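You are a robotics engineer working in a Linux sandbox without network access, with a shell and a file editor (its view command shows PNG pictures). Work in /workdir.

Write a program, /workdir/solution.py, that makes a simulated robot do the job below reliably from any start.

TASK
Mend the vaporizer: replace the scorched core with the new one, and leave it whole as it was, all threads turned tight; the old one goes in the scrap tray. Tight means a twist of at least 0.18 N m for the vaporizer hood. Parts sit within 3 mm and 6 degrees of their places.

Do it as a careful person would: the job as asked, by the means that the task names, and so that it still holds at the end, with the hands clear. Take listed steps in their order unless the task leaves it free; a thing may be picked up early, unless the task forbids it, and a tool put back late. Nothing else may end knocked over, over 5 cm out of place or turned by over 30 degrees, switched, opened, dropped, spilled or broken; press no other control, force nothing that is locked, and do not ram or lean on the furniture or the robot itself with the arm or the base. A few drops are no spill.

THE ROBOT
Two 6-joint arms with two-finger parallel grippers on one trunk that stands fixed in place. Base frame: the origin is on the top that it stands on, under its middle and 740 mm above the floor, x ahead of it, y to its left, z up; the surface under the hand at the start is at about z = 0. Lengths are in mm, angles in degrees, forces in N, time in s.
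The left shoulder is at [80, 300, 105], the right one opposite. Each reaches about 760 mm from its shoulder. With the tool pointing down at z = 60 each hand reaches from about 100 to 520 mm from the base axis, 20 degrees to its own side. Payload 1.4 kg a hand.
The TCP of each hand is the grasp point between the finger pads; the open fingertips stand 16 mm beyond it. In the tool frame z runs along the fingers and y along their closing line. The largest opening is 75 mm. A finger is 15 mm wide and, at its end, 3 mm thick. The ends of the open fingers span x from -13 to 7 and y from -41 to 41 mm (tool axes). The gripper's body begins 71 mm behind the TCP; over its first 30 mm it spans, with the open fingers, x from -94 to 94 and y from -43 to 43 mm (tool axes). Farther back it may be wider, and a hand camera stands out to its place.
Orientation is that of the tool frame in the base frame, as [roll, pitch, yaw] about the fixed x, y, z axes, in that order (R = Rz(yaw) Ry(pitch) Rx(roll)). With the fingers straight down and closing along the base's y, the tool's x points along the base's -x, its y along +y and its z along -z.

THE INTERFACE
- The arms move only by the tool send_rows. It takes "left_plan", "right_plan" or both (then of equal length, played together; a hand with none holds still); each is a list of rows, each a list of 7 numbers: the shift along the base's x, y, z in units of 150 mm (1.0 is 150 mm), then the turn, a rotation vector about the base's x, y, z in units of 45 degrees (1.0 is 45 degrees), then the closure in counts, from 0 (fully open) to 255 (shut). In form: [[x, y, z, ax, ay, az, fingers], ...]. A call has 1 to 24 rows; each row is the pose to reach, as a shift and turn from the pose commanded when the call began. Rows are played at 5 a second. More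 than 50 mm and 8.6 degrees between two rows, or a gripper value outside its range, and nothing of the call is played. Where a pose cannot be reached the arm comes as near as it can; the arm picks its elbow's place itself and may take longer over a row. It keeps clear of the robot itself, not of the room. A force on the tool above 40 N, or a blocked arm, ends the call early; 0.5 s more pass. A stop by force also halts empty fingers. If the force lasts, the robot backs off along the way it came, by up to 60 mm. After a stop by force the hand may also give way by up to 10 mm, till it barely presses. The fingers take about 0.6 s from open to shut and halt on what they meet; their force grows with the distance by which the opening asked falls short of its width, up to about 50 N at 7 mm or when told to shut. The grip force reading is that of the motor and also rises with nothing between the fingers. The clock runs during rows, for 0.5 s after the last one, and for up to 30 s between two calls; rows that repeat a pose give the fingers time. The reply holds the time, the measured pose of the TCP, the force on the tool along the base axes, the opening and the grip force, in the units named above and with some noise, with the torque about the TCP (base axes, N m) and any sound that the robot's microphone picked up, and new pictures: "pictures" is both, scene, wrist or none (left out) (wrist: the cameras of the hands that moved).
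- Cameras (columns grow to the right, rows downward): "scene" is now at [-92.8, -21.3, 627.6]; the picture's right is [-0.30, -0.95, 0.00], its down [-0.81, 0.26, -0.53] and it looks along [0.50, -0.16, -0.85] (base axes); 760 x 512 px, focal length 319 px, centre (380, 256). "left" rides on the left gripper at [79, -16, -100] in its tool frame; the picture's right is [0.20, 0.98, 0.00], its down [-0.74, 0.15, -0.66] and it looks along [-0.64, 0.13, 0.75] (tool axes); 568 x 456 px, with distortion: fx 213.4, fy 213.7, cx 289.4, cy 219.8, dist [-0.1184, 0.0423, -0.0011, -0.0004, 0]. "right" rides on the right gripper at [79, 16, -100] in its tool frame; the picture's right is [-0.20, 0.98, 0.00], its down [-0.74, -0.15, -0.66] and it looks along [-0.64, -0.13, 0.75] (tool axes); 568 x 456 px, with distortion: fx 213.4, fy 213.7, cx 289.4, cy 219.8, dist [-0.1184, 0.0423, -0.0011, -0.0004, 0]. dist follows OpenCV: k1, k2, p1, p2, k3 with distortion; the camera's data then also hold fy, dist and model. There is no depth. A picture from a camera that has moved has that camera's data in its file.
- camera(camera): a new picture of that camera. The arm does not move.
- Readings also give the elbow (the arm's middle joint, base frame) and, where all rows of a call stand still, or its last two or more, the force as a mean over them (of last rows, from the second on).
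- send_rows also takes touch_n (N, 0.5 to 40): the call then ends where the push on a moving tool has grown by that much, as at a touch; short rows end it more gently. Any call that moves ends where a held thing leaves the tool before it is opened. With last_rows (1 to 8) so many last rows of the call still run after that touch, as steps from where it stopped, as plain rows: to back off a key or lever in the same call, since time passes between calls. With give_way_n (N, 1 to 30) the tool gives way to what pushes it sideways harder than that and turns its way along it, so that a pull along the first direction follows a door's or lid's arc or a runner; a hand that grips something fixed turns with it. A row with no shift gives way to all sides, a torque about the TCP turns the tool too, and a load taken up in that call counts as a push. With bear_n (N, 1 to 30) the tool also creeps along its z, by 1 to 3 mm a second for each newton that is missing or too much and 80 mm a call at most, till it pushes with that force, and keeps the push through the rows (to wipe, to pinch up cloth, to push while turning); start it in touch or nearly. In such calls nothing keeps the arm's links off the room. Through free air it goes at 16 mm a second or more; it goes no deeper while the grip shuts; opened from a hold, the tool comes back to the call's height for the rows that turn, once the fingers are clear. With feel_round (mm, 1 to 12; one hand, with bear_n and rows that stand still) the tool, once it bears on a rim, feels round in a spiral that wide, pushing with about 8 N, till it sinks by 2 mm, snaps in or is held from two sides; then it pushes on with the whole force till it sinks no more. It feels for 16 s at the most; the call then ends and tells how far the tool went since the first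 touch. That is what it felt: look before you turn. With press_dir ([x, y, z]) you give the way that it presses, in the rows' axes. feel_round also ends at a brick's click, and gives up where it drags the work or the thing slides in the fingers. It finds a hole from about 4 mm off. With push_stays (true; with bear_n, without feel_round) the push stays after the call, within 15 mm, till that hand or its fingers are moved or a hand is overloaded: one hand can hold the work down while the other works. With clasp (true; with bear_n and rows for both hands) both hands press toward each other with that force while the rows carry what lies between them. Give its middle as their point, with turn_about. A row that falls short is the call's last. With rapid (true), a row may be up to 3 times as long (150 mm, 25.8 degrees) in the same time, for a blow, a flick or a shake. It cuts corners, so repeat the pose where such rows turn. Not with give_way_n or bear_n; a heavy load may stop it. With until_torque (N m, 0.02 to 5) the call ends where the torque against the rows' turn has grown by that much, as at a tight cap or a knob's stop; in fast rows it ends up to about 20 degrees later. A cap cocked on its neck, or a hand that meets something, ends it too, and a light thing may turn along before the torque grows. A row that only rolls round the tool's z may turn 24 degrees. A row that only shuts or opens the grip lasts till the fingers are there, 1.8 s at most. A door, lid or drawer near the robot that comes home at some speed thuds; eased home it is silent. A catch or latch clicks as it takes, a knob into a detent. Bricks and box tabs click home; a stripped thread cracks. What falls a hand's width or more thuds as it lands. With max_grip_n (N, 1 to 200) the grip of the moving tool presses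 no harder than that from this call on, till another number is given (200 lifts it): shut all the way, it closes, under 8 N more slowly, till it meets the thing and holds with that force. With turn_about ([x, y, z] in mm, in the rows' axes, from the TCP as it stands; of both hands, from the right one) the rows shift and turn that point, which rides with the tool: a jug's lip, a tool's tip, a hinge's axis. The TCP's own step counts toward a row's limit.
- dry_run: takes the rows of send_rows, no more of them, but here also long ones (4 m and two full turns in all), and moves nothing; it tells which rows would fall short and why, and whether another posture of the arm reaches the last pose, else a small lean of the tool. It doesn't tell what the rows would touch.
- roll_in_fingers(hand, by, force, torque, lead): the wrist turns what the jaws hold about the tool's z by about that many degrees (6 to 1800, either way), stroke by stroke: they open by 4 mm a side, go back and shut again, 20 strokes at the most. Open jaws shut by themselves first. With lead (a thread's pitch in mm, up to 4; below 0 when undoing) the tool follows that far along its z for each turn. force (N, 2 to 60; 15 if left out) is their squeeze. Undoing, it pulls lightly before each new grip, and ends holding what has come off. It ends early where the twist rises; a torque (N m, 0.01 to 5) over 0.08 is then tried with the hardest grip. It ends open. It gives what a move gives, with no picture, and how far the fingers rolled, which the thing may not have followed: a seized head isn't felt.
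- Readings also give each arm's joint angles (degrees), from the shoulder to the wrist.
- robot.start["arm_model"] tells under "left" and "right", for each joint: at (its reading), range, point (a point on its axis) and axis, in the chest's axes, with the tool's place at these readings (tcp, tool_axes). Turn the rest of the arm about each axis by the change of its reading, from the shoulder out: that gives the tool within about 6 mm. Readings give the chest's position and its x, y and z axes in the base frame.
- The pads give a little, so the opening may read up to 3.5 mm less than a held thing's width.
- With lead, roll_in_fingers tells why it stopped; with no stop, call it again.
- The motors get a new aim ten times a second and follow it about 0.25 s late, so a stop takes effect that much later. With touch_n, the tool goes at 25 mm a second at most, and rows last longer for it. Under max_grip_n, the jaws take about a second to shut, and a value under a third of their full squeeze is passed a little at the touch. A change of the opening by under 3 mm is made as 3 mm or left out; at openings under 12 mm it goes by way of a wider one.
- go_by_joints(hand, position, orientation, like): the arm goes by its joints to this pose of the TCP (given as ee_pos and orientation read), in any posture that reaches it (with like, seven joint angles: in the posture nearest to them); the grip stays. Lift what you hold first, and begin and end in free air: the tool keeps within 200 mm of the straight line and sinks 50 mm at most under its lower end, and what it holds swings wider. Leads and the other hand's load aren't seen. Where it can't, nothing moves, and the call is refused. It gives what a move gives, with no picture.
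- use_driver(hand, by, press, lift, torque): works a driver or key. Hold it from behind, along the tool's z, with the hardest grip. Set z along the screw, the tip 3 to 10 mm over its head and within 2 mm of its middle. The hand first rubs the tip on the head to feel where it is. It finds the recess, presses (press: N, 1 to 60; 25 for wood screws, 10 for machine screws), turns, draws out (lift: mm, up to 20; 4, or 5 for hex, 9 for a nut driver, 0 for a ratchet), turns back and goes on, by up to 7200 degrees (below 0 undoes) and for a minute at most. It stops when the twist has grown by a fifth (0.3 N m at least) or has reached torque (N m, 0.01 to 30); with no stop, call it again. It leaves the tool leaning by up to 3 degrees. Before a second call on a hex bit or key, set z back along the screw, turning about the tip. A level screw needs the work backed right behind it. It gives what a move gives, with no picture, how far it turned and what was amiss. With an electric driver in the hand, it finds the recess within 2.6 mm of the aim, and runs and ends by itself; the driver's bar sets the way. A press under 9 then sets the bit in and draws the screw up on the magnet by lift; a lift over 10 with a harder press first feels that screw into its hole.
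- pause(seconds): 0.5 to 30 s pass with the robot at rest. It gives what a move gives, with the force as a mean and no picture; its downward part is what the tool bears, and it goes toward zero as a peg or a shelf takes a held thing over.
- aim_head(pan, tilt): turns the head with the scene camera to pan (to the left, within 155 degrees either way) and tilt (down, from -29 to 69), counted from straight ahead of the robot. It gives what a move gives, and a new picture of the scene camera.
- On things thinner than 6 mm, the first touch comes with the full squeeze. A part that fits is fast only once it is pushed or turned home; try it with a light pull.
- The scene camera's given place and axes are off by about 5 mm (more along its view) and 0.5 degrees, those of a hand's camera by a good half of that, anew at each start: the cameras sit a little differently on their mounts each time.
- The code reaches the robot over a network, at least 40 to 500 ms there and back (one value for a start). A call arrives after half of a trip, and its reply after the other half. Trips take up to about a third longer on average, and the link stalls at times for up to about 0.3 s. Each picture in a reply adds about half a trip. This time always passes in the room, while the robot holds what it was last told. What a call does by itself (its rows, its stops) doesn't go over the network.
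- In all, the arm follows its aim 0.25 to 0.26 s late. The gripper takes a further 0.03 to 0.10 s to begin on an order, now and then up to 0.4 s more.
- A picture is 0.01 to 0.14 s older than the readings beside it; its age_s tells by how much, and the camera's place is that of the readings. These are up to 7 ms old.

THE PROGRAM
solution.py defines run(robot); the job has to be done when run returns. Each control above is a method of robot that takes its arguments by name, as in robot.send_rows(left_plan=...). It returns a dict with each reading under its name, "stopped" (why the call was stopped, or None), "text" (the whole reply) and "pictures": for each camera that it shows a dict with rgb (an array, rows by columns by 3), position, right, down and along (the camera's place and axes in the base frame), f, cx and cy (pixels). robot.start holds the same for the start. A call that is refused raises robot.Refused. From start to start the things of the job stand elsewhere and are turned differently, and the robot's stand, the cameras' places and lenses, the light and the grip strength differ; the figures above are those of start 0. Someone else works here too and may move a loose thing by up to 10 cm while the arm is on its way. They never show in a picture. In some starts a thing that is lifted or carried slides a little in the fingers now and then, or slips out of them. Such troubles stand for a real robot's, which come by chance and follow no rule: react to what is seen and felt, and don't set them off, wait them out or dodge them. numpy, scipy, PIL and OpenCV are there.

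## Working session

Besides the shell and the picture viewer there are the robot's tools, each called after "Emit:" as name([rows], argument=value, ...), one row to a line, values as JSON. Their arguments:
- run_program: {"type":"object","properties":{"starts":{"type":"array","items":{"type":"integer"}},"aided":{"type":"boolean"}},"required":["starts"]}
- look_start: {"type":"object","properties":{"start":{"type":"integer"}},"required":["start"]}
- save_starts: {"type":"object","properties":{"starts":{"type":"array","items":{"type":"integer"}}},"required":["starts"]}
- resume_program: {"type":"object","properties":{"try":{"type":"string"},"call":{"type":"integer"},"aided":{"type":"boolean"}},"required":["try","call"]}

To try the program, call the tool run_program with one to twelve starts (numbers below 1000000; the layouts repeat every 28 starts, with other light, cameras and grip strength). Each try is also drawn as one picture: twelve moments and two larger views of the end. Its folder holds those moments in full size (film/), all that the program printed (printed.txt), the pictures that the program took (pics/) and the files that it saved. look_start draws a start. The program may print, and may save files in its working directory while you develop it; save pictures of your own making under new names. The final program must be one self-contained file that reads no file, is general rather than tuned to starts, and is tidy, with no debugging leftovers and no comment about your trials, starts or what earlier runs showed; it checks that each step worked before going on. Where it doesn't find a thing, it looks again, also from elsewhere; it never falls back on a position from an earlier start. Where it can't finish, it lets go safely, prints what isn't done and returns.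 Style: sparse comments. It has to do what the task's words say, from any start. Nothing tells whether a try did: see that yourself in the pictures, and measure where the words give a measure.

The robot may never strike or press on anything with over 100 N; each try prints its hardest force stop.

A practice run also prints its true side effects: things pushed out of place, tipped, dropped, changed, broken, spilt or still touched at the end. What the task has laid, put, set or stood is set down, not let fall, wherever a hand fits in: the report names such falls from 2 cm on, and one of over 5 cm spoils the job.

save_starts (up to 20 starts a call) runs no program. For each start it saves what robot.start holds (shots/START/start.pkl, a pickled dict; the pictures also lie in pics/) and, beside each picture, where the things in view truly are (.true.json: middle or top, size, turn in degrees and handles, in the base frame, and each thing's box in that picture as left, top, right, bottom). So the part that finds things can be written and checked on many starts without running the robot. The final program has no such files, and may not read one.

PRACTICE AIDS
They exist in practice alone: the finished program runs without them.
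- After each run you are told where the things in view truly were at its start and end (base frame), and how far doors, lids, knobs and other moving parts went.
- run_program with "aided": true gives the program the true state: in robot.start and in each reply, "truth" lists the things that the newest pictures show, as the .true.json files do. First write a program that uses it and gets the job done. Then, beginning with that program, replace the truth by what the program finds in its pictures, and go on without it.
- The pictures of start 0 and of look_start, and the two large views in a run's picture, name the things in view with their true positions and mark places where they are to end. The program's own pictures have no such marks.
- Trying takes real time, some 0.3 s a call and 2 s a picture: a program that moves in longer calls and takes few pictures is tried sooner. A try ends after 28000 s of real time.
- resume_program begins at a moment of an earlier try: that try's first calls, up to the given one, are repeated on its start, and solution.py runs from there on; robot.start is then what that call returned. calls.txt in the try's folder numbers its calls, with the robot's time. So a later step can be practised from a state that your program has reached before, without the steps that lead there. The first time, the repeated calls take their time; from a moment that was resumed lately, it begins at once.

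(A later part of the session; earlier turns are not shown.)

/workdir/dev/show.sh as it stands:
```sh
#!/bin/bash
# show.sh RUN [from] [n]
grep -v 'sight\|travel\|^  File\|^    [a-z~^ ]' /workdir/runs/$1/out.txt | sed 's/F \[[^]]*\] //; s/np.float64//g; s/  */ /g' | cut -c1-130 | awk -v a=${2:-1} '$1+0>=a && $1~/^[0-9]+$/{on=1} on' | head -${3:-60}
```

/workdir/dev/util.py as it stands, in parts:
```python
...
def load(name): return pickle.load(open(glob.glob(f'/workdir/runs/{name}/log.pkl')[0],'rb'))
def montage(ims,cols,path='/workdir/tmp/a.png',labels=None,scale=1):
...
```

```bash
cd /workdir/dev; ./show.sh 024_start16 36 18; echo; ./show.sh 024_start12 30 40; for s in 7 13 14 9 18 10 27 6 11; do echo S$s; grep -B4 -m1 'fit vaporizer hood.* 1[89][0-9]\.. *\] tilt' ../runs/024_start$s/out.txt | grep -v sight | cut -c1-150; done
```

```text
36 hood>aside [202.1 197.6 147. ] lag [-1. 1.7 -1.6 0.2] Mz 0.02 w 53.2 37.0
37 hood>aside [197.6 191.3 148.2] lag [-1.5 0.8 -1.3 -0.2] Mz -0.02 w 53.2 35.5
38 hood>aside [197.9 190.6 149. ] lag [ -0.9 0.4 -10.4 0.6] Mz 0.01 w 53.2 35.3
39 hood>aside [197.8 191.2 148.4] lag [-0. -0. 1. 0.9] Mz 0.07 w 53.2 35.5
40 hood>aside [197.4 191.9 147.6] lag [-0.3 0.9 0.2 0.1] Mz 0.04 w 74.0 0.2
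41 hood>aside [203.2 195.6 147.6] lag [ 0.1 -0.1 -2.3 0.2] Mz 0.02 w 74.0 0.1
 fit vaporizer hood 0.71 [201.1 193.6 119.1] tilt 0.6 moved [-0.4 1. -0.3] ERR [-0.9 1.6 1.1] ttilt 0
42 hood>aside [201.7 196.6 147.9] lag [-1.3 0.8 -2.2 0.1] Mz 0.03 w 52.9 35.9
43 hood>aside [199.2 190.8 148.6] lag [-0.1 0.3 -0.9 0. ] Mz -0.02 w 52.9 34.9
44 hood>aside [198. 191.2 158.5] lag [-0.6 0.9 -2.7 0.2] Mz 0.0 w 52.9 35.9
45 hood>aside [197.1 196.2 157.9] lag [-0.9 1.6 -0.5 0.6] Mz 0.02 w 52.9 35.1
MOVED desk vaporizer [202.0, 192.0, 38.0] [194.0, 199.0, 82.0] -75.0 -76.0
46 hood>aside [189.7 202.8 205.1] lag [ -7.7 7.5 -24.1 0.2] Mz 0.01 w 52.7 34.7
 SEARCH {'name': 'desk vaporizer', 'centre': [194.0, 199.0, 82.0], 'size': [140.0, 130.0, 76.0], 'yaw': -76.0, 'tilt': 1, 'foot_to
MISHAP the vaporizer is not where it was
MOVED desk vaporizer [194.0, 199.0, 82.0] [196.0, 198.0, 38.0] -76.0 -76.0
47 hood>aside [197.4 197.5 228.2] lag [ 0.1 2.2 -0.9 0.2] Mz 0.01 w 59.7 0.1
48 hood>aside [198.2 197.8 256.9] lag [ 0.5 0.9 -2.5 0.1] Mz 0.02 w 59.7 0.1

30 hood>aside [284.9 -96.1 146.1] lag [-1.2 -0.7 -0.6 -0.3] Mz -0.05 w 74.4 0.1
31 hood>aside [281.7 -92.4 145.4] lag [-0.6 -1.1 -0.8 0.2] Mz -0.03 w 74.4 0.2
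 fit vaporizer hood 0.68 [283.8 -93.1 116.9] tilt 0.4 moved [-0.7 0. 0.3] ERR [ 0.8 -0.1 0.9] ttilt 0
32 hood>aside [281.8 -92.1 145.2] lag [-0.5 -0.8 -1.1 -0.1] Mz 0.02 w 53.7 33.1
33 hood>aside [284.9 -95.4 146.1] lag [-1.2 -0. -1.5 0.3] Mz -0.06 w 53.7 32.7
34 hood>aside [285.3 -95.7 146.1] lag [-0.8 -0.3 -1.4 0.1] Mz 0.0 w 73.5 0.0
35 hood>aside [281.8 -92. 147. ] lag [-0.6 -0.7 -0.3 -0.1] Mz 0.01 w 73.5 0.0
 fit vaporizer hood 0.68 [283.8 -93. 117.9] tilt 0.3 moved [-0.6 0. 0.2] ERR [0.8 0. 0.9] ttilt 0
36 hood>aside [282. -92.2 146.8] lag [-0.4 -0.9 -0.7 -0.1] Mz -0.02 w 53.4 32.6
37 hood>aside [284.9 -95.4 147.4] lag [-1.2 -0.2 -1.2 0.5] Mz -0.03 w 53.4 32.0
38 hood>aside [285. -95.8 148.1] lag [ -1.5 0.5 -10.5 1.3] Mz 0.04 w 53.7 32.5
39 hood>aside [284.9 -95.8 147.6] lag [-0.8 1.5 -0.3 0.5] Mz 0.04 w 53.4 32.2
40 hood>aside [286. -97. 146.4] lag [ 0.5 0.2 -1.4 0.1] Mz 0.05 w 74.4 0.1
41 hood>aside [281. -92.3 148.6] lag [-1.3 -1.1 0.2 0.1] Mz -0.02 w 74.4 0.0
 fit vaporizer hood 0.73 [283.9 -93.1 119. ] tilt 0.3 moved [-0.6 0. 0.2] ERR [ 0.9 -0.1 -0. ] ttilt 0
42 hood>aside [281.2 -91.9 148.8] lag [-1.1 -0.8 0.3 -0. ] Mz 0.04 w 53.1 33.0
43 hood>aside [285.5 -96.2 148.4] lag [-0.6 -0.8 -0.2 -0.3] Mz 0.01 w 53.1 33.0
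44 hood>aside [285.8 -97.6 155.8] lag [-1.2 -1.3 -3.8 0.2] Mz -0.02 w 53.1 33.3
45 hood>aside [281.4 -96.9 153.9] lag [-0.6 -0.2 -4.9 0.1] Mz 0.02 w 53.1 33.0
46 hood>aside [281.4 -97.1 224.4] lag [0. 0. 0. 0.] Mz 0.04 w 24.3 0.1 stopped in row 13 (right hand): the held thing left the too
MISHAP stopped in row 13 (right hand): the held thing left the tool; the commanded pose is now the measured one
47 hood>aside [281. -97.6 225.8] lag [-0.4 -0.4 1.4 -0.1] Mz -0.01 w 60.0 0.1
48 hood>aside [281.9 -97.2 255.2] lag [ 0.3 1.1 -0.5 0. ] Mz 0.05 w 60.0 0.2
 SEARCH {'name': 'vaporizer hood', 'centre': [283.0, -93.0, 119.0], 'size': [54.0, 54.0, 96.0], 'yaw': -84.0, 'tilt': 0, 'foot_top
 fit vaporizer hood 0.77 [284.5 -93.7 119.1] tilt 0.3 moved [ 1.5 -0.7 0.1] ERR [ 1.5 -0.7 0.1] ttilt 0
 plan vaporizer hood 3.1 (20, (43.0), (93.0), array([156., 6., 0.]))
49 hood>aside [281.6 -96.9 255.2] lag [ 0.4 0.5 -0.6 -0. ] Mz 0.0 w 73.8 0.1
50 hood>aside [281.4 -96.3 146.4] lag [ 0.7 -0.4 -1.5 -0.3] Mz 0.0 w 73.8 0.1
 sweep [(0.07293357358804542), (0.07293357358804542)]
Traceback (most recent call last):
<run_path>.Trouble: there is no room to turn the hood
S7
44 hood>aside [ 307.  -182.8  156.1] lag [-2.2 -0.9 -3.9 -0.1] F [-0.9, 0.2, -3.4] Mz 0.0 w 53.2 34.8
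45 hood>aside [ 303.4 -181.5  155.2] lag [-1.  -0.5 -3.5  0.2] F [0.5, 0.0, -2.1] Mz 0.09 w 53.2 34.6
46 hood>aside [ 301.6 -182.8  223.8] lag [-2.4 -2.1 -4.3  0.2] F [-0.2, -0.9, -2.6] Mz 0.01 w 53.2 34.7
   fit vaporizer hood 0.65 [ 303.7 -181.1  196.1] tilt 1.1 moved [ 0.3 -0.3  0.6] ERR [ 1.7 -1.1  1.1] ttilt 2
S13
44 hood>aside [ 317.7 -141.7  155.6] lag [-1.9 -0.2 -4.2 -0.1] F [-1.6, -0.8, -3.5] Mz -0.01 w 53.0 29.6
45 hood>aside [ 315.  -140.5  154.5] lag [ 0.4 -0.5 -4.5  0.3] F [2.9, 0.4, -1.5] Mz 0.02 w 53.0 29.7
46 hood>aside [ 313.1 -141.6  224.9] lag [-2.4 -2.  -4.1  0.1] F [-0.2, -1.7, -3.8] Mz 0.01 w 53.0 29.8
   fit vaporizer hood 0.74 [ 313.7 -140.8  195.8] tilt 1.2 moved [-0.5 -0.3  0.5] ERR [ 0.7 -0.8  0.8] ttilt 2
S14
44 hood>aside [ 250.3 -146.5  155.6] lag [-1.5 -0.6 -5.1  0.4] F [-1.1, -1.0, -4.4] Mz 0.04 w 53.4 33.2
45 hood>aside [ 246.6 -146.5  155.8] lag [-0.6 -1.  -3.   0.3] F [1.6, 0.8, -0.5] Mz -0.01 w 53.4 33.3
46 hood>aside [ 245.4 -147.6  225.5] lag [-1.7 -1.8 -3.4  0. ] F [-1.4, -1.7, -3.5] Mz 0.03 w 53.4 33.2
   fit vaporizer hood 0.71 [ 246.3 -146.2  197.1] tilt 1.2 moved [-0.7 -0.4  0.7] ERR [4.3 1.8 1.1] ttilt 2
S9
44 hood>aside [ 309.1 -177.7  157.5] lag [-2.4  0.7 -3.4 -0.3] F [-1.6, -0.8, -2.8] Mz -0.01 w 53.2 33.7
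45 hood>aside [ 305.7 -175.5  154.5] lag [-0.4 -0.1 -4.2  0.4] F [1.4, 0.9, -2.2] Mz 0.02 w 53.2 33.8
46 hood>aside [ 304.1 -176.4  225.6] lag [-2.2 -2.  -3.5  0.1] F [-1.2, -0.8, -2.3] Mz 0.01 w 53.2 33.9
   fit vaporizer hood 0.68 [ 305.3 -175.4  196.7] tilt 1.2 moved [-0.6 -0.4  0.5] ERR [3.3 1.6 0.7] ttilt 2
S18
44 hood>aside [355.3 256.  155.6] lag [-2.3  0.1 -4.5  0.1] F [-0.6, 1.4, -3.1] Mz 0.0 w 53.5 32.8
45 hood>aside [354.2 260.  154.4] lag [-0.   0.2 -4.9  0.2] F [-0.1, 0.0, -2.1] Mz 0.05 w 53.5 32.6
46 hood>aside [352.  259.7 224.4] lag [-3.1 -0.4 -4.7 -0.2] F [-2.2, 0.8, -3.4] Mz -0.03 w 53.5 32.3
   fit vaporizer hood 0.75 [352.9 259.6 195.1] tilt 1.2 moved [-0.4  0.5  0.2] ERR [-0.1 -2.4  1.1] ttilt 2
S10
45 hood>aside [205.9 197.5 155.9] lag [-0.5  1.6 -4.   0.1] F [0.3, 0.3, -2.9] Mz -0.04 w 53.5 29.8
46 hood>aside [206.1 202.6 156.3] lag [-1.5  0.9 -3.9  0.1] F [-1.6, -1.0, -2.5] Mz 0.05 w 53.5 29.8
47 hood>aside [205.2 203.7 225.8] lag [-1.4  1.3 -3.8 -0. ] F [-0.6, 1.0, -3.1] Mz -0.03 w 53.5 30.0
   fit vaporizer hood 0.71 [205.4 202.7 196.7] tilt 1.1 moved [-0.5  0.7  0.8] ERR [-6.6  1.7  0.7] ttilt 2
S27
45 hood>aside [311.5 318.3 154.9] lag [-1.7  0.6 -5.3  0.5] F [-1.4, 0.5, -3.2] Mz -0.05 w 53.3 33.5
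46 hood>aside [309.5 318.9 155. ] lag [-0.3 -0.4 -3.8  0.5] F [1.4, -0.2, -0.3] Mz 0.0 w 53.0 32.0
47 hood>aside [306.6 318.8 224.2] lag [-3.7 -0.7 -4.7  0.2] F [-1.6, 0.5, -2.9] Mz 0.02 w 53.0 31.6
   fit vaporizer hood 0.61 [306.8 319.8 195.2] tilt 1.2 moved [-1.1 -0.   0.3] ERR [-2.2 -2.2  1.2] ttilt 1
S6
46 hood>aside [ 241.1 -179.6  155. ] lag [-2.6 -0.1 -4.5 -0.1] F [-0.7, -0.7, -2.6] Mz 0.0 w 53.6 33.7
47 hood>aside [ 239.8 -179.8  155.3] lag [-0.7 -0.3 -2.5  0.1] F [2.6, 0.5, -2.3] Mz 0.05 w 53.6 34.2
48 hood>aside [ 238.6 -180.9  223.3] lag [-1.5 -2.1 -3.9 -0.2] F [-0.1, 0.2, -3.4] Mz 0.02 w 53.6 34.4
   fit vaporizer hood 0.58 [ 238.  -179.4  196.2] tilt 1.2 moved [-0.5 -0.6  0.5] ERR [-3.  -3.4  1.2] ttilt 2
S11
45 hood>aside [ 302.7 -172.6  157.2] lag [-1.6 -1.  -2.9  0.1] F [-1.4, 0.9, -3.4] Mz -0.04 w 53.5 36.4
46 hood>aside [ 300.  -172.4  155.3] lag [-0.1 -0.8 -3.5  0.4] F [1.4, -0.2, -1.1] Mz 0.08 w 53.5 36.5
47 hood>aside [ 299.3 -172.8  225.5] lag [-1.3 -1.8 -2.5  0.1] F [-1.2, -0.7, -4.8] Mz 0.02 w 53.5 36.9
   fit vaporizer hood 0.69 [ 300.  -171.1  197. ] tilt 1.5 moved [-0.6 -0.5  0.3] ERR [10.   3.9  1. ] ttilt 2
```

```bash
cd /workdir/dev; python3 - <<'E'
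from util import *
s,L=load('024_start12')
for i in (44,45,46): print(L[i-1]['r']['text'],'\n')
s,L=load('024_start16')
for i in (43,44,45,46):
    r=L[i-1]['r'];print(i,r['left_ft_force'],r['time'],[(t['name'],t['centre']) for t in r.get('truth',[]) if 'vapor' in t['name']] if r['pictures'] else '')
E
cat ../runs/024_start12/printed.txt; ls ../runs/024_start12; tail -12 ../runs/024_start12/calls.txt | cut -c1-200
```

```text
time: 159.9
left_ee_pos: [395.7, 295.3, 115.1]
left_orientation: [-179.6, -1.2, 180.0]
left_ft_force: [0.6, -0.2, 0.0]
left_torque: [0.01, -0.04, 0.0]
left_width: 75.0
left_finger_force: 0.0
left_joint angles: [0.5, 25.3, 0.0, 76.0, 79.9, 89.6, 0.5]
left_elbow: [193.1, 298.9, 344.1]
right_ee_pos: [284.6, -93.0, 157.2]
right_orientation: [179.7, 22.0, -72.1]
right_ft_force: [-1.5, 0.2, -3.5]
right_torque: [-0.01, -0.06, -0.02]
right_width: 53.1
right_finger_force: 33.3
right_joint angles: [38.8, 3.8, 0.0, 92.5, 75.8, 69.5, -67.7]
right_elbow: [89.1, -275.9, 367.9]
right joints allow a turn about the tool's z of: [200.0, -50.0]
chest position: [-0.1, 0.0, 104.9]
chest axes: [[1.0, 0.0, 0.0], [0.0, 1.0, 0.0], [0.0, 0.0, 1.0]]
head pan, tilt: [-34.5, 50.3] 

time: 163.4
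left_ee_pos: [395.7, 295.3, 115.1]
left_orientation: [-179.6, -1.2, 180.0]
left_ft_force: [-0.3, -0.4, 0.4]
left_torque: [-0.01, -0.03, 0.0]
left_width: 75.0
left_finger_force: 0.0
left_joint angles: [0.5, 25.3, 0.0, 76.0, 79.9, 89.6, 0.5]
left_elbow: [193.1, 298.9, 344.1]
right_ee_pos: [279.8, -91.6, 155.1]
right_orientation: [178.2, 19.9, -137.5]
right_ft_force: [1.9, 0.8, -1.0]
right_torque: [0.01, -0.03, 0.02]
right_width: 53.1
right_finger_force: 33.0
right_joint angles: [42.5, -1.8, 0.0, 99.4, 62.5, 88.2, 0.0]
right_elbow: [68.8, -292.1, 369.0]
right joints allow a turn about the tool's z of: [120.0, -120.0]
chest position: [-0.1, 0.0, 104.9]
chest axes: [[1.0, 0.0, 0.0], [0.0, 1.0, 0.0], [0.0, 0.0, 1.0]]
head pan, tilt: [-34.5, 50.3] 

time: 167.0
left_ee_pos: [395.7, 295.3, 115.1]
left_orientation: [-179.6, -1.2, 180.0]
left_ft_force: [-0.2, -0.8, 0.1]
left_torque: [-0.01, 0.01, 0.01]
left_width: 75.0
left_finger_force: 0.1
left_joint angles: [0.5, 25.3, 0.0, 76.0, 79.9, 89.6, 0.5]
left_elbow: [193.1, 298.9, 344.1]
right_ee_pos: [280.0, -92.4, 225.4]
right_orientation: [178.2, 19.8, -137.9]
right_ft_force: [0.0, -0.7, -1.3]
right_torque: [0.01, 0.01, 0.04]
right_width: 24.3
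right_finger_force: 0.1
right_joint angles: [42.4, 2.1, 0.0, 78.9, 79.2, 88.3, 0.3]
right_elbow: [82.0, -280.1, 369.0]
right joints allow a turn about the tool's z of: [120.0, -120.0]
chest position: [-0.1, 0.0, 104.9]
chest axes: [[1.0, 0.0, 0.0], [0.0, 1.0, 0.0], [0.0, 0.0, 1.0]]
head pan, tilt: [-34.5, 50.3]
stopped in row 13 (right hand): the held thing left the tool; the commanded pose is now the measured one 

43 [0.0, 1.3, -0.2] 140.8 
44 [-2.0, 2.5, -3.1] 142.4 
45 [-0.6, -1.2, -0.5] 145.6 
46 [-0.4, 0.9, -22.6] 148.8 [('desk vaporizer', [194.0, 199.0, 82.0]), ('vaporizer hood', [193.0, 199.0, 162.0])]
cpu 4 MISHAP stopped in row 13 (right hand): the held thing left the tool; the commanded pose is now the m | <run_path>.Trouble: there is no room to turn the hood

calls.txt
film
film.png
fits.pkl
log.pkl
out.txt
pics
printed.txt
solution.py
39 143.3 s send_rows
40 145.0 s send_rows
41 150.1 s send_rows
42 152.6 s send_rows
43 158.1 s send_rows
44 159.9 s send_rows
45 163.4 s send_rows
46 167.0 s send_rows
47 169.0 s send_rows
48 170.8 s send_rows
49 173.2 s send_rows
50 177.0 s send_rows
```

```bash
cd /workdir/dev; for s in 7 13 14 10 27 6 11; do echo S$s; grep -A9 'plan seal ring' ../runs/024_start$s/out.txt | grep -v 'sight\|travel' | grep -v 'ring>seat' | sed 's/np.float64//g; s/  */ /g' | cut -c1-150 | head -7; done; for s in 9 18; do echo S$s; grep -B4 'plan seal ring' ../runs/024_start$s/out.txt| sed 's/np.float64//g; s/  */ /g' | cut -c1-150 ; done
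```

```text
S7
 plan seal ring 15.7 (2, (26.0), (50.0), array([ 340.71, -138.82, 58.2 ]))
67 ring>aside [ 308.3 -178.5 124.9] lag [ 1.9 0.3 -2.2 0. ] F [1.4, 0.3, 0.8] Mz 0.0 w 52.4 0.0
68 ring>aside [ 308.6 -179.4 129.1] lag [ 0.3 0.6 3.2 -0.1] F [-1.2, -0.4, -0.3] Mz -0.03 w 52.4 0.0
69 ring>aside [ 309.3 -178.8 105.7] lag [ 1.5 0.6 4.7 -0. ] F [0.4, -0.3, 1.1] Mz 0.02 w 52.4 0.0
70 ring>aside [ 307.1 -180.1 102.1] lag [-0.2 -0.2 2. -0.2] F [0.4, -0.2, 0.7] Mz 0.0 w 52.4 0.1
71 ring>aside [ 308.3 -179.6 105.6] lag [ 0.6 -0.3 4.5 0.2] F [1.1, -0.2, 0.8] Mz 0.04 w 52.4 0.1
72 ring>aside [ 307.1 -179.1 102.2] lag [ 0.5 -1.9 1.9 0.1] F [-0.3, -0.4, 0.2] Mz 0.01 w 52.4 0.1
S13
 plan seal ring 16.6 (2, (-48.0), (-13.0), array([ 367.4 , -144.64, 58.2 ]))
67 ring>aside [ 314.9 -139.3 125.7] lag [-0.2 -1.1 -1.2 -0. ] F [0.2, -0.7, -0.2] Mz -0.01 w 50.6 0.1
68 ring>aside [ 317.4 -137. 130.4] lag [ 1.3 -0.9 4.7 -0. ] F [-0.6, 0.2, 1.9] Mz 0.03 w 50.6 0.1
69 ring>aside [ 316.8 -137.8 104.4] lag [-0.3 0.4 4. 0. ] F [0.8, 0.2, -0.6] Mz 0.03 w 50.6 0.1
70 ring>aside [ 316.8 -137.7 104.4] lag [-0.3 0.6 4. 0. ] F [0.4, -0.1, 0.6] Mz -0.02 w 36.0 24.7
71 ring>aside [ 317. -138.8 130.9] lag [0. 0. 0. 0.] F [-0.3, -0.4, 0.0] Mz -0.02 w 31.2 0.8 stopped in row 3 (right hand): the held thing left the to
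72 ring>aside [ 317.4 -138.2 131.8] lag [-1.4 -0.7 -3.5 0.2] F [-1.5, 0.1, -1.4] Mz -0.02 w 31.4 1.3
S14
 plan seal ring 20.1 (-4, (19.0), (-51.0), array([ 258.53, -191.63, 58.2 ]))
67 ring>aside [ 247.3 -144.7 127.2] lag [ 1. -0.7 0.2 -0.1] F [0.9, 0.4, 0.4] Mz -0.01 w 49.8 0.2
68 ring>aside [ 247.5 -145.3 129.2] lag [-0.7 -1.7 3.1 -0.2] F [-1.5, -0.5, 0.8] Mz 0.02 w 49.8 0.0
69 ring>aside [ 248.9 -144.7 103.4] lag [ 0.3 0.1 2.3 -0.1] F [0.1, -0.6, 1.4] Mz -0.01 w 49.8 0.1
70 ring>aside [ 248.8 -144.4 103.4] lag [ 0.2 0.4 2.3 -0.3] F [0.1, -0.1, 2.0] Mz 0.04 w 35.7 16.1
71 ring>aside [ 247.6 -145.3 130.7] lag [0. 0. 0. 0.] F [0.3, -0.4, -1.8] Mz -0.02 w 32.7 0.7 stopped in row 3 (right hand): the held thing left the t
72 ring>aside [ 248.8 -144. 130.6] lag [-2.8 -0.8 -1.1 -0. ] F [-1.2, -1.0, -1.2] Mz 0.01 w 33.0 1.2
S10
 plan seal ring 18.0 (12, (-74.0), (-56.0), array([245.33, 165.63, 58.2 ]))
69 ring>aside [205.2 200.8 127.7] lag [-1.1 -0.7 1.4 -0.1] F [1.0, 0.0, 0.5] Mz -0.03 w 52.4 0.0
70 ring>aside [206.3 202.9 128.2] lag [-0.1 1.3 0.8 0.3] F [0.3, -0.9, 0.2] Mz 0.0 w 52.4 0.1
71 ring>aside [207.1 202.3 103.6] lag [ 0.2 -0.6 1.2 -0.3] F [0.2, -0.1, 1.3] Mz -0.04 w 52.4 0.1
72 ring>aside [207.5 202.2 103.4] lag [ 0.6 -0.7 1. -0.2] F [1.6, -0.2, 1.7] Mz 0.0 w 35.6 14.8
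73 ring>aside [207.2 203. 130.7] lag [-1.2 0.9 -1.9 -0.2] F [-0.8, 1.1, -1.7] Mz 0.0 w 35.6 14.0
 fit seal ring 0.55 [206.8 203.2 122.1] tilt 0.7 moved [-1.1 2.5 3.1] ERR [-8.2 3.2 3.1] ttilt 1
S27
 plan seal ring 18.7 (2, (65.0), (-106.0), array([291.95, 277.49, 58.2 ]))
68 ring>aside [313.4 321.3 125.1] lag [ 2.1 -1.2 -1.5 0. ] F [1.1, 1.2, 0.3] Mz 0.02 w 50.5 0.2
69 ring>aside [313.7 321.8 127.8] lag [ 1.5 2.3 1.7 -0.1] F [0.2, 0.6, -0.3] Mz -0.01 w 50.5 0.0
70 ring>aside [312. 321.2 104.1] lag [ 0. 1. 3.2 -0.1] F [-0.3, 0.2, 0.7] Mz 0.02 w 50.5 0.0
71 ring>aside [312.6 321.2 102.9] lag [ 0.6 0.7 2. -0.1] F [1.6, -0.4, 4.1] Mz -0.05 w 35.6 22.2
72 ring>aside [313.4 321.2 129.4] lag [-0.1 0.3 -4.6 0. ] F [-1.0, -0.6, -1.3] Mz -0.04 w 35.6 21.5
 fit seal ring 0.67 [313.4 320.2 121.2] tilt 1.0 moved [-0.4 -1.1 3. ] ERR [-2.6 -3.8 2.2] ttilt 2
S6
 plan seal ring 16.8 (2, (94.0), (-77.0), array([ 239.44, -224.9 , 58.2 ]))
70 ring>aside [ 237.2 -177.2 125.5] lag [ 0. -0.3 -0.4 -0.1] F [1.1, 1.0, 0.9] Mz -0.04 w 49.9 0.0
71 ring>aside [ 239.5 -179.3 129.3] lag [-0.7 -0.5 3.7 0.1] F [0.0, -0.2, -0.1] Mz -0.04 w 49.9 0.2
72 ring>aside [ 239.6 -178.1 104. ] lag [ 0.1 0.1 3.6 -0.1] F [-0.2, -0.1, 0.5] Mz 0.0 w 49.9 0.1
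73 ring>aside [ 239.7 -178.2 103.5] lag [ 0.4 -0.2 3.1 -0.1] F [-1.0, 1.0, 3.4] Mz -0.04 w 35.4 17.1
74 ring>aside [ 239.5 -178.1 129.5] lag [0. 0. 0. 0.] F [-0.1, -0.5, -1.5] Mz 0.0 w 32.8 1.5 stopped in row 3 (right hand): the held thing left the to
75 ring>aside [ 238.7 -179.1 130.9] lag [-2.2 -1.4 -1. 0.1] F [-1.3, -0.6, -1.6] Mz 0.03 w 32.5 0.8
S11
 plan seal ring 21.7 (-4, (69.0), (78.0), array([ 295.8 , -117.57, 58.2 ]))
70 ring>aside [ 300.1 -167.7 126.4] lag [-0.1 0.7 -0.2 0. ] F [1.4, 0.3, 1.5] Mz -0.01 w 52.5 0.0
71 ring>aside [ 302.6 -168.8 131.3] lag [-0. 0.1 5.8 0.1] F [-0.6, -0.8, 0.6] Mz -0.02 w 52.5 0.1
72 ring>aside [ 301.6 -169.5 105.1] lag [-0.5 -0.7 4.8 0.3] F [-0.5, 0.5, 0.9] Mz 0.02 w 52.5 0.0
73 ring>aside [ 302.5 -168.7 104.1] lag [-0.2 -0.6 4.3 -0.2] F [1.0, 1.1, 0.8] Mz -0.01 w 52.5 0.1
74 ring>aside [ 302.8 -168.3 104. ] lag [ 0.1 -0.3 4.2 -0.3] F [1.0, 0.3, 2.4] Mz -0.04 w 35.5 17.1
75 ring>aside [ 303.2 -168.1 131.7] lag [0. 0. 0. 0.] F [0.4, 0.4, -0.7] Mz -0.04 w 32.5 0.9 stopped in row 3 (right hand): the held thing left the to
S9
 travel 5.2 clear 8.7 rows 19
66 ring>aside [ 306.5 -175. 127.5] lag [-0.2 -0. 0.3 -0.1] F [0.5, 1.9, 0.8] Mz -0.01 w 56.9 0.0
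 sight 0.9 [-0.19 -0.02 0.24 -0.02 0.01 -0.08] sd [0.85 0.84 0.54 0.17 0.18 0.42]
 fit seal ring 0.96 [ 309.1 -174. 91.9] tilt 0.4 moved [-0.5 -1. -0.1] ERR [ 4.1 2. -0.1] ttilt 0
 plan seal ring inf None
S18
 travel 5.4 clear 8.1 rows 19
65 ring>aside [355.7 261.2 125.7] lag [ 1.3 -0.7 -1.6 -0.4] F [1.9, -0.3, 0.4] Mz 0.0 w 57.4 0.0
 sight 0.7 [-0.11 -0.47 0.48 -0.1 0.06 -0.14] sd [0.87 0.86 0.56 0.16 0.19 0.42]
 fit seal ring 0.88 [356.4 259.1 91.9] tilt 0.5 moved [-1.4 -0.7 -0.1] ERR [ 0.4 -2.9 -0.1] ttilt 0
 plan seal ring inf None
```

```bash
cd /workdir/runs; for r in 011_start8 012_start8 013_start8 014_start8 016_start0 017_start0 018_start0 019_start0 020_start0 021_start0 022_start0 023_start0; do echo "== $r"; grep -h "Part('seal ring'" $r/solution.py; grep -h 'max_grip_n' $r/solution.py | cut -c1-170 | head -5; done; cat ../dev/x10.py; grep -n 'max_grip' ../dev/x[5-9].py | cut -c1-200
```

```text
== 011_start8
        self.ring = Part('seal ring', RING, 87, 105, 10, 37, 0, 10)
            arm.set_width(0, max_grip_n=squeeze or part.squeeze)
            arm.set_width(part.width - 3, max_grip_n=200)
== 012_start8
        self.ring = Part('seal ring', RING, 87, 105, 10, 37, 0, 10)
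            arm.set_width(0, max_grip_n=squeeze or part.squeeze)
            arm.set_width(part.width - 3, max_grip_n=200)
    for f in (2,3,5,8,5,3,2,1.5,1): a.set_width(0,max_grip_n=f);print('   force',f)
== 013_start8
        self.ring = Part('seal ring', RING, 87, 105, 10, 37, 0, 10)
            arm.set_width(0, max_grip_n=squeeze or part.squeeze)
            arm.set_width(part.width - 3, max_grip_n=200)
    a.set_width(50);a.set_width(0,max_grip_n=2.5);a.move(raised(a.pose,30),step=5,picture=True);tr(a,'ring','scor')
    for f in (2.5,3,5,8,5,3,2,1.5,2,3): a.set_width(0,max_grip_n=f);print('   force',f)
    for w in (24,20,24,28,31,28,33,29,32,28,34): a.set_width(w,max_grip_n=200);print('   asked',w)
== 014_start8
        self.ring = Part('seal ring', RING, 87, 105, 10, 37, 0, 10)
            arm.set_width(0, max_grip_n=squeeze or part.squeeze)
            arm.set_width(part.width - 3, max_grip_n=200)
== 016_start0
        self.ring = Part('seal ring', RING, 87, 105, Hold(10, 37, 200, 5, stop=28))
        arm.set_width(hold.stop, max_grip_n=squeeze or hold.squeeze)
== 017_start0
        self.ring = Part('seal ring', RING, 87, 105, Hold(10, 37, 200, 5, stop=28))
        arm.set_width(hold.stop, max_grip_n=squeeze or hold.squeeze)
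        if shut: sw(0,max_grip_n=15,picture=True);look()
== 018_start0
        self.ring = Part('seal ring', RING, 87, 105, Hold(10, 37, 200, 5, stop=28))
        arm.set_width(hold.stop, max_grip_n=squeeze or hold.squeeze)
        if shut: sw(0,max_grip_n=15,picture=True);look()
== 019_start0
        self.ring = Part('seal ring', RING, 87, 105, Hold(10, 37, 200, 5, stop=28))
        arm.set_width(hold.stop, max_grip_n=squeeze or hold.squeeze)
        sw(then,picture=True,max_grip_n=20);look('shut')
== 020_start0
        self.ring = Part('seal ring', RING, 87, 105, Hold(10, 37, 200, 5, stop=28))
        arm.set_width(hold.stop, max_grip_n=squeeze or hold.squeeze)
== 021_start0
        self.ring = Part('seal ring', RING, 87, 105, Hold(10, 37, 200, 5, stop=28))
        arm.set_width(hold.stop, max_grip_n=squeeze or hold.squeeze)
== 022_start0
        self.ring = Part('seal ring', RING, 87, 105, Hold(10, 37, 200, 5, stop=28))
        arm.set_width(hold.stop, max_grip_n=squeeze or hold.squeeze)
== 023_start0
        self.ring = Part('seal ring', RING, 87, 105, Hold(10, 37, 200, 5, stop=28))
        arm.set_width(hold.stop, max_grip_n=squeeze or hold.squeeze)
def run(robot):
    j,l=restore(robot,'016_start0',110);a=j.arm;b=j.bench;ring=b.ring
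    def mv(*t,**k):
        for _ in range(2):
            try: return a.move(*t,**k)
            except Slipped as m: t=t[-1:];print('>> stop')
    def sw(w,**k):
        try: a.set_width(w,**k)
        except Slipped as m: print('>> stop')
    F=lambda:a.reply['right_finger_force']
    def look(tag):
        a.picture();t=thing(a.reply,'seal ring');print('>>',tag,'ring below TCP',round(a.pose[2,3]-t['centre'][2],1),'tilt',t['tilt'],'w',a.width,F())
    spot=ring.resting(np.array([360,-310.,0]))
    j.hold=BY_WALL;plan=j.plan(ring,[spot]);j.reach_for(ring,12,plan[1]);j.grip(ring);j.lift(ring);j.put(ring,'table',plan[2]);j.let_go(ring)
    for ask in (33.5,33.5,32,30):
        j.bring(ring,'seat')
        j.hold=Hold(8.5,37,200,2,stop=ask)
        plan=j.plan(ring,[spot]);j.reach_for(ring,*plan[:2]);j.grip(ring)
        print('>> ===== grip',round(ask,1),a.width,F(),round(a.pose[2,3]-92,1))
        h=a.pose.copy()
        for d in (3,6,8,10,12,14,16,18,20,23,27):
            mv(raised(h,d),step=2,picture=True);look(str(gap(h,a.pose)[:3].round(1)))
        ring.carrier=None
        try: j.travel(j.tool_for(raised(plan[2],25)),picture=True)
        except Slipped: print('>> stop');j.travel(j.tool_for(raised(plan[2],25)),picture=True)
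        look('carried');j.set_down(ring,plan[2]);j.let_go(ring);ring.doubt=6
../dev/x7.py:3:    a.set_width(50);a.set_width(0,max_grip_n=2.5);a.move(raised(a.pose,30),step=5,picture=True);tr(a,'ring','scor')
../dev/x7.py:4:    for f in (2.5,3,5,8,5,3,2,1.5,2,3): a.set_width(0,max_grip_n=f);print('   force',f)
../dev/x7.py:5:    for w in (24,20,24,28,31,28,33,29,32,28,34): a.set_width(w,max_grip_n=200);print('   asked',w)
```

```bash
cd /workdir/runs; cat ../dev/x7.py; head -45 013_start8/out.txt | sed 's/F \[[^]]*\] //; s/  */ /g' | cut -c1-150; echo; head -40 012_start8/out.txt | sed 's/F \[[^]]*\] //; s/  */ /g' | cut -c1-150; grep '>>' 023_start0/out.txt | cut -c1-100
```

```text
def run(robot):
    j,l=restore(robot,'011_start8',75);a=j.arm;a.take(l['r']);a.cmd=l['cmd'];a.mount=l['mount']
    a.set_width(50);a.set_width(0,max_grip_n=2.5);a.move(raised(a.pose,30),step=5,picture=True);tr(a,'ring','scor')
    for f in (2.5,3,5,8,5,3,2,1.5,2,3): a.set_width(0,max_grip_n=f);print('   force',f)
    for w in (24,20,24,28,31,28,33,29,32,28,34): a.set_width(w,max_grip_n=200);print('   asked',w)
    a.picture();tr(a,'ring')
1 [ 278.3 -133.4 103.8] lag [ 1.4 -0.1 1.1 -0.1] Mz -0.03 w 49.8 0.1
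2 [ 278.3 -133.4 103.8] lag [ 1.3 -0.1 1.1 -0.1] Mz 0.0 w 36.0 4.6
3 [ 278.8 -132.9 134.3] lag [0. 0. 0. 0.] Mz 0.01 w 22.2 0.0 stopped in row 8 (right hand): the held thing left the tool; the commanded pose is now th
Traceback (most recent call last):
 File "solution.py", line 1277, in run
 try: _run(robot)
 ~~~~^^^^^^^
 File "solution.py", line 1269, in run
 a.set_width(50);a.set_width(0,max_grip_n=2.5);a.move(raised(a.pose,30),step=5,picture=True);tr(a,'ring','scor')
 ~~~~~~^^^^^^^^^^^^^^^^^^^^^^^^^^^^^^^^^^^^^^^
 File "solution.py", line 620, in move
 return self.drive(path[1:], **options)
 ~~~~~~~~~~^^^^^^^^^^^^^^^^^^^^^
 File "solution.py", line 610, in drive
 return self.send(commands[1:] + commands[-1:] * rest, **options)
 ~~~~~~~~~^^^^^^^^^^^^^^^^^^^^^^^^^^^^^^^^^^^^^^^^^^^^^^^^
 File "solution.py", line 598, in send
 raise Mishap(reply['stopped'])
<run_path>.Mishap: stopped in row 8 (right hand): the held thing left the tool; the commanded pose is now the measured one

1 [ 278.3 -133.4 103.8] lag [ 1.3 0. 1.1 -0.1] Mz -0.03 w 35.1 47.4
2 [ 277.8 -133.4 132.8] lag [0. 0. 0. 0.] Mz -0.01 w 27.6 3.0 stopped in row 8 (right hand): the held thing left the tool; the commanded pose is now t
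Traceback (most recent call last):
 File "solution.py", line 1279, in run
 try: _run(robot)
 ~~~~^^^^^^^
 File "solution.py", line 1270, in run
 a.set_width(28);a.move(raised(a.pose,30),step=5,picture=True);tr(a,'ring','scor')
 ~~~~~~^^^^^^^^^^^^^^^^^^^^^^^^^^^^^^^^^^^^^^^
 File "solution.py", line 620, in move
 return self.drive(path[1:], **options)
 ~~~~~~~~~~^^^^^^^^^^^^^^^^^^^^^
 File "solution.py", line 610, in drive
 return self.send(commands[1:] + commands[-1:] * rest, **options)
 ~~~~~~~~~^^^^^^^^^^^^^^^^^^^^^^^^^^^^^^^^^^^^^^^^^^^^^^^^
 File "solution.py", line 598, in send
 raise Mishap(reply['stopped'])
<run_path>.Mishap: stopped in row 8 (right hand): the held thing left the tool; the commanded pose is now the measured one
>> ===== grip 33.5 35.6 9.1 12.6
>> [-0.2  0.2  2.5] ring below TCP 12.2 tilt 1 w 35.6 8.9
>> [ 0.1 -0.   5.7] ring below TCP 12.4 tilt 1 w 35.6 9.1
>> [-0.  -0.   7.3] ring below TCP 13.0 tilt 1 w 35.6 8.5
>> [0.2 0.1 9.4] ring below TCP 13.1 tilt 1 w 35.6 8.8
>> [ 0.2 -0.2 11.3] ring below TCP 13.0 tilt 1 w 35.6 8.6
>> [-0.2  0.1 13.1] ring below TCP 12.8 tilt 1 w 35.6 8.2
>> stop
>> [ 0.6  0.2 15.9] ring below TCP 12.6 tilt 21 w 34.2 4.5
>> stop
>> [ 0.5  0.2 17.7] ring below TCP 14.4 tilt 23 w 33.6 2.5
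>> [-0.3 -0.8 18.9] ring below TCP 20.5 tilt 34 w 33.3 0.1
>> [ 0.5 -0.  23.5] ring below TCP 25.2 tilt 34 w 33.3 0.0
>> [ 0.1 -0.4 26.9] ring below TCP 28.6 tilt 34 w 33.3 0.0
>> carried ring below TCP -58.3 tilt 34 w 33.3 0.0
```

```bash
cd /workdir/dev
python3 - <<'E'
from util import *
import collections
names=collections.Counter()
ims=[]
for n in range(28):
    T=json.load(open(f'/workdir/shots/{n}/pics/000_scene.true.json'))['things']
    for t in T: names[t['name']]+=1
print(names)
for n in (1,3,6,10,18,21):
    s=pickle.load(open(f'/workdir/shots/{n}/start.pkl','rb'));ims.append(s['pictures']['scene']['rgb'])
montage(ims,2,labels=(1,3,6,10,18,21))
E
```

```text
Counter({'desk vaporizer': 28, 'mouthpiece': 28, 'vaporizer hood': 28, 'scrap tray': 28, 'tissue box': 28, 'leaflet': 28, 'new core': 27, 'scrap tray inside': 27, 'vape box': 15, 'flower tin': 4, 'screen cap': 1})
```

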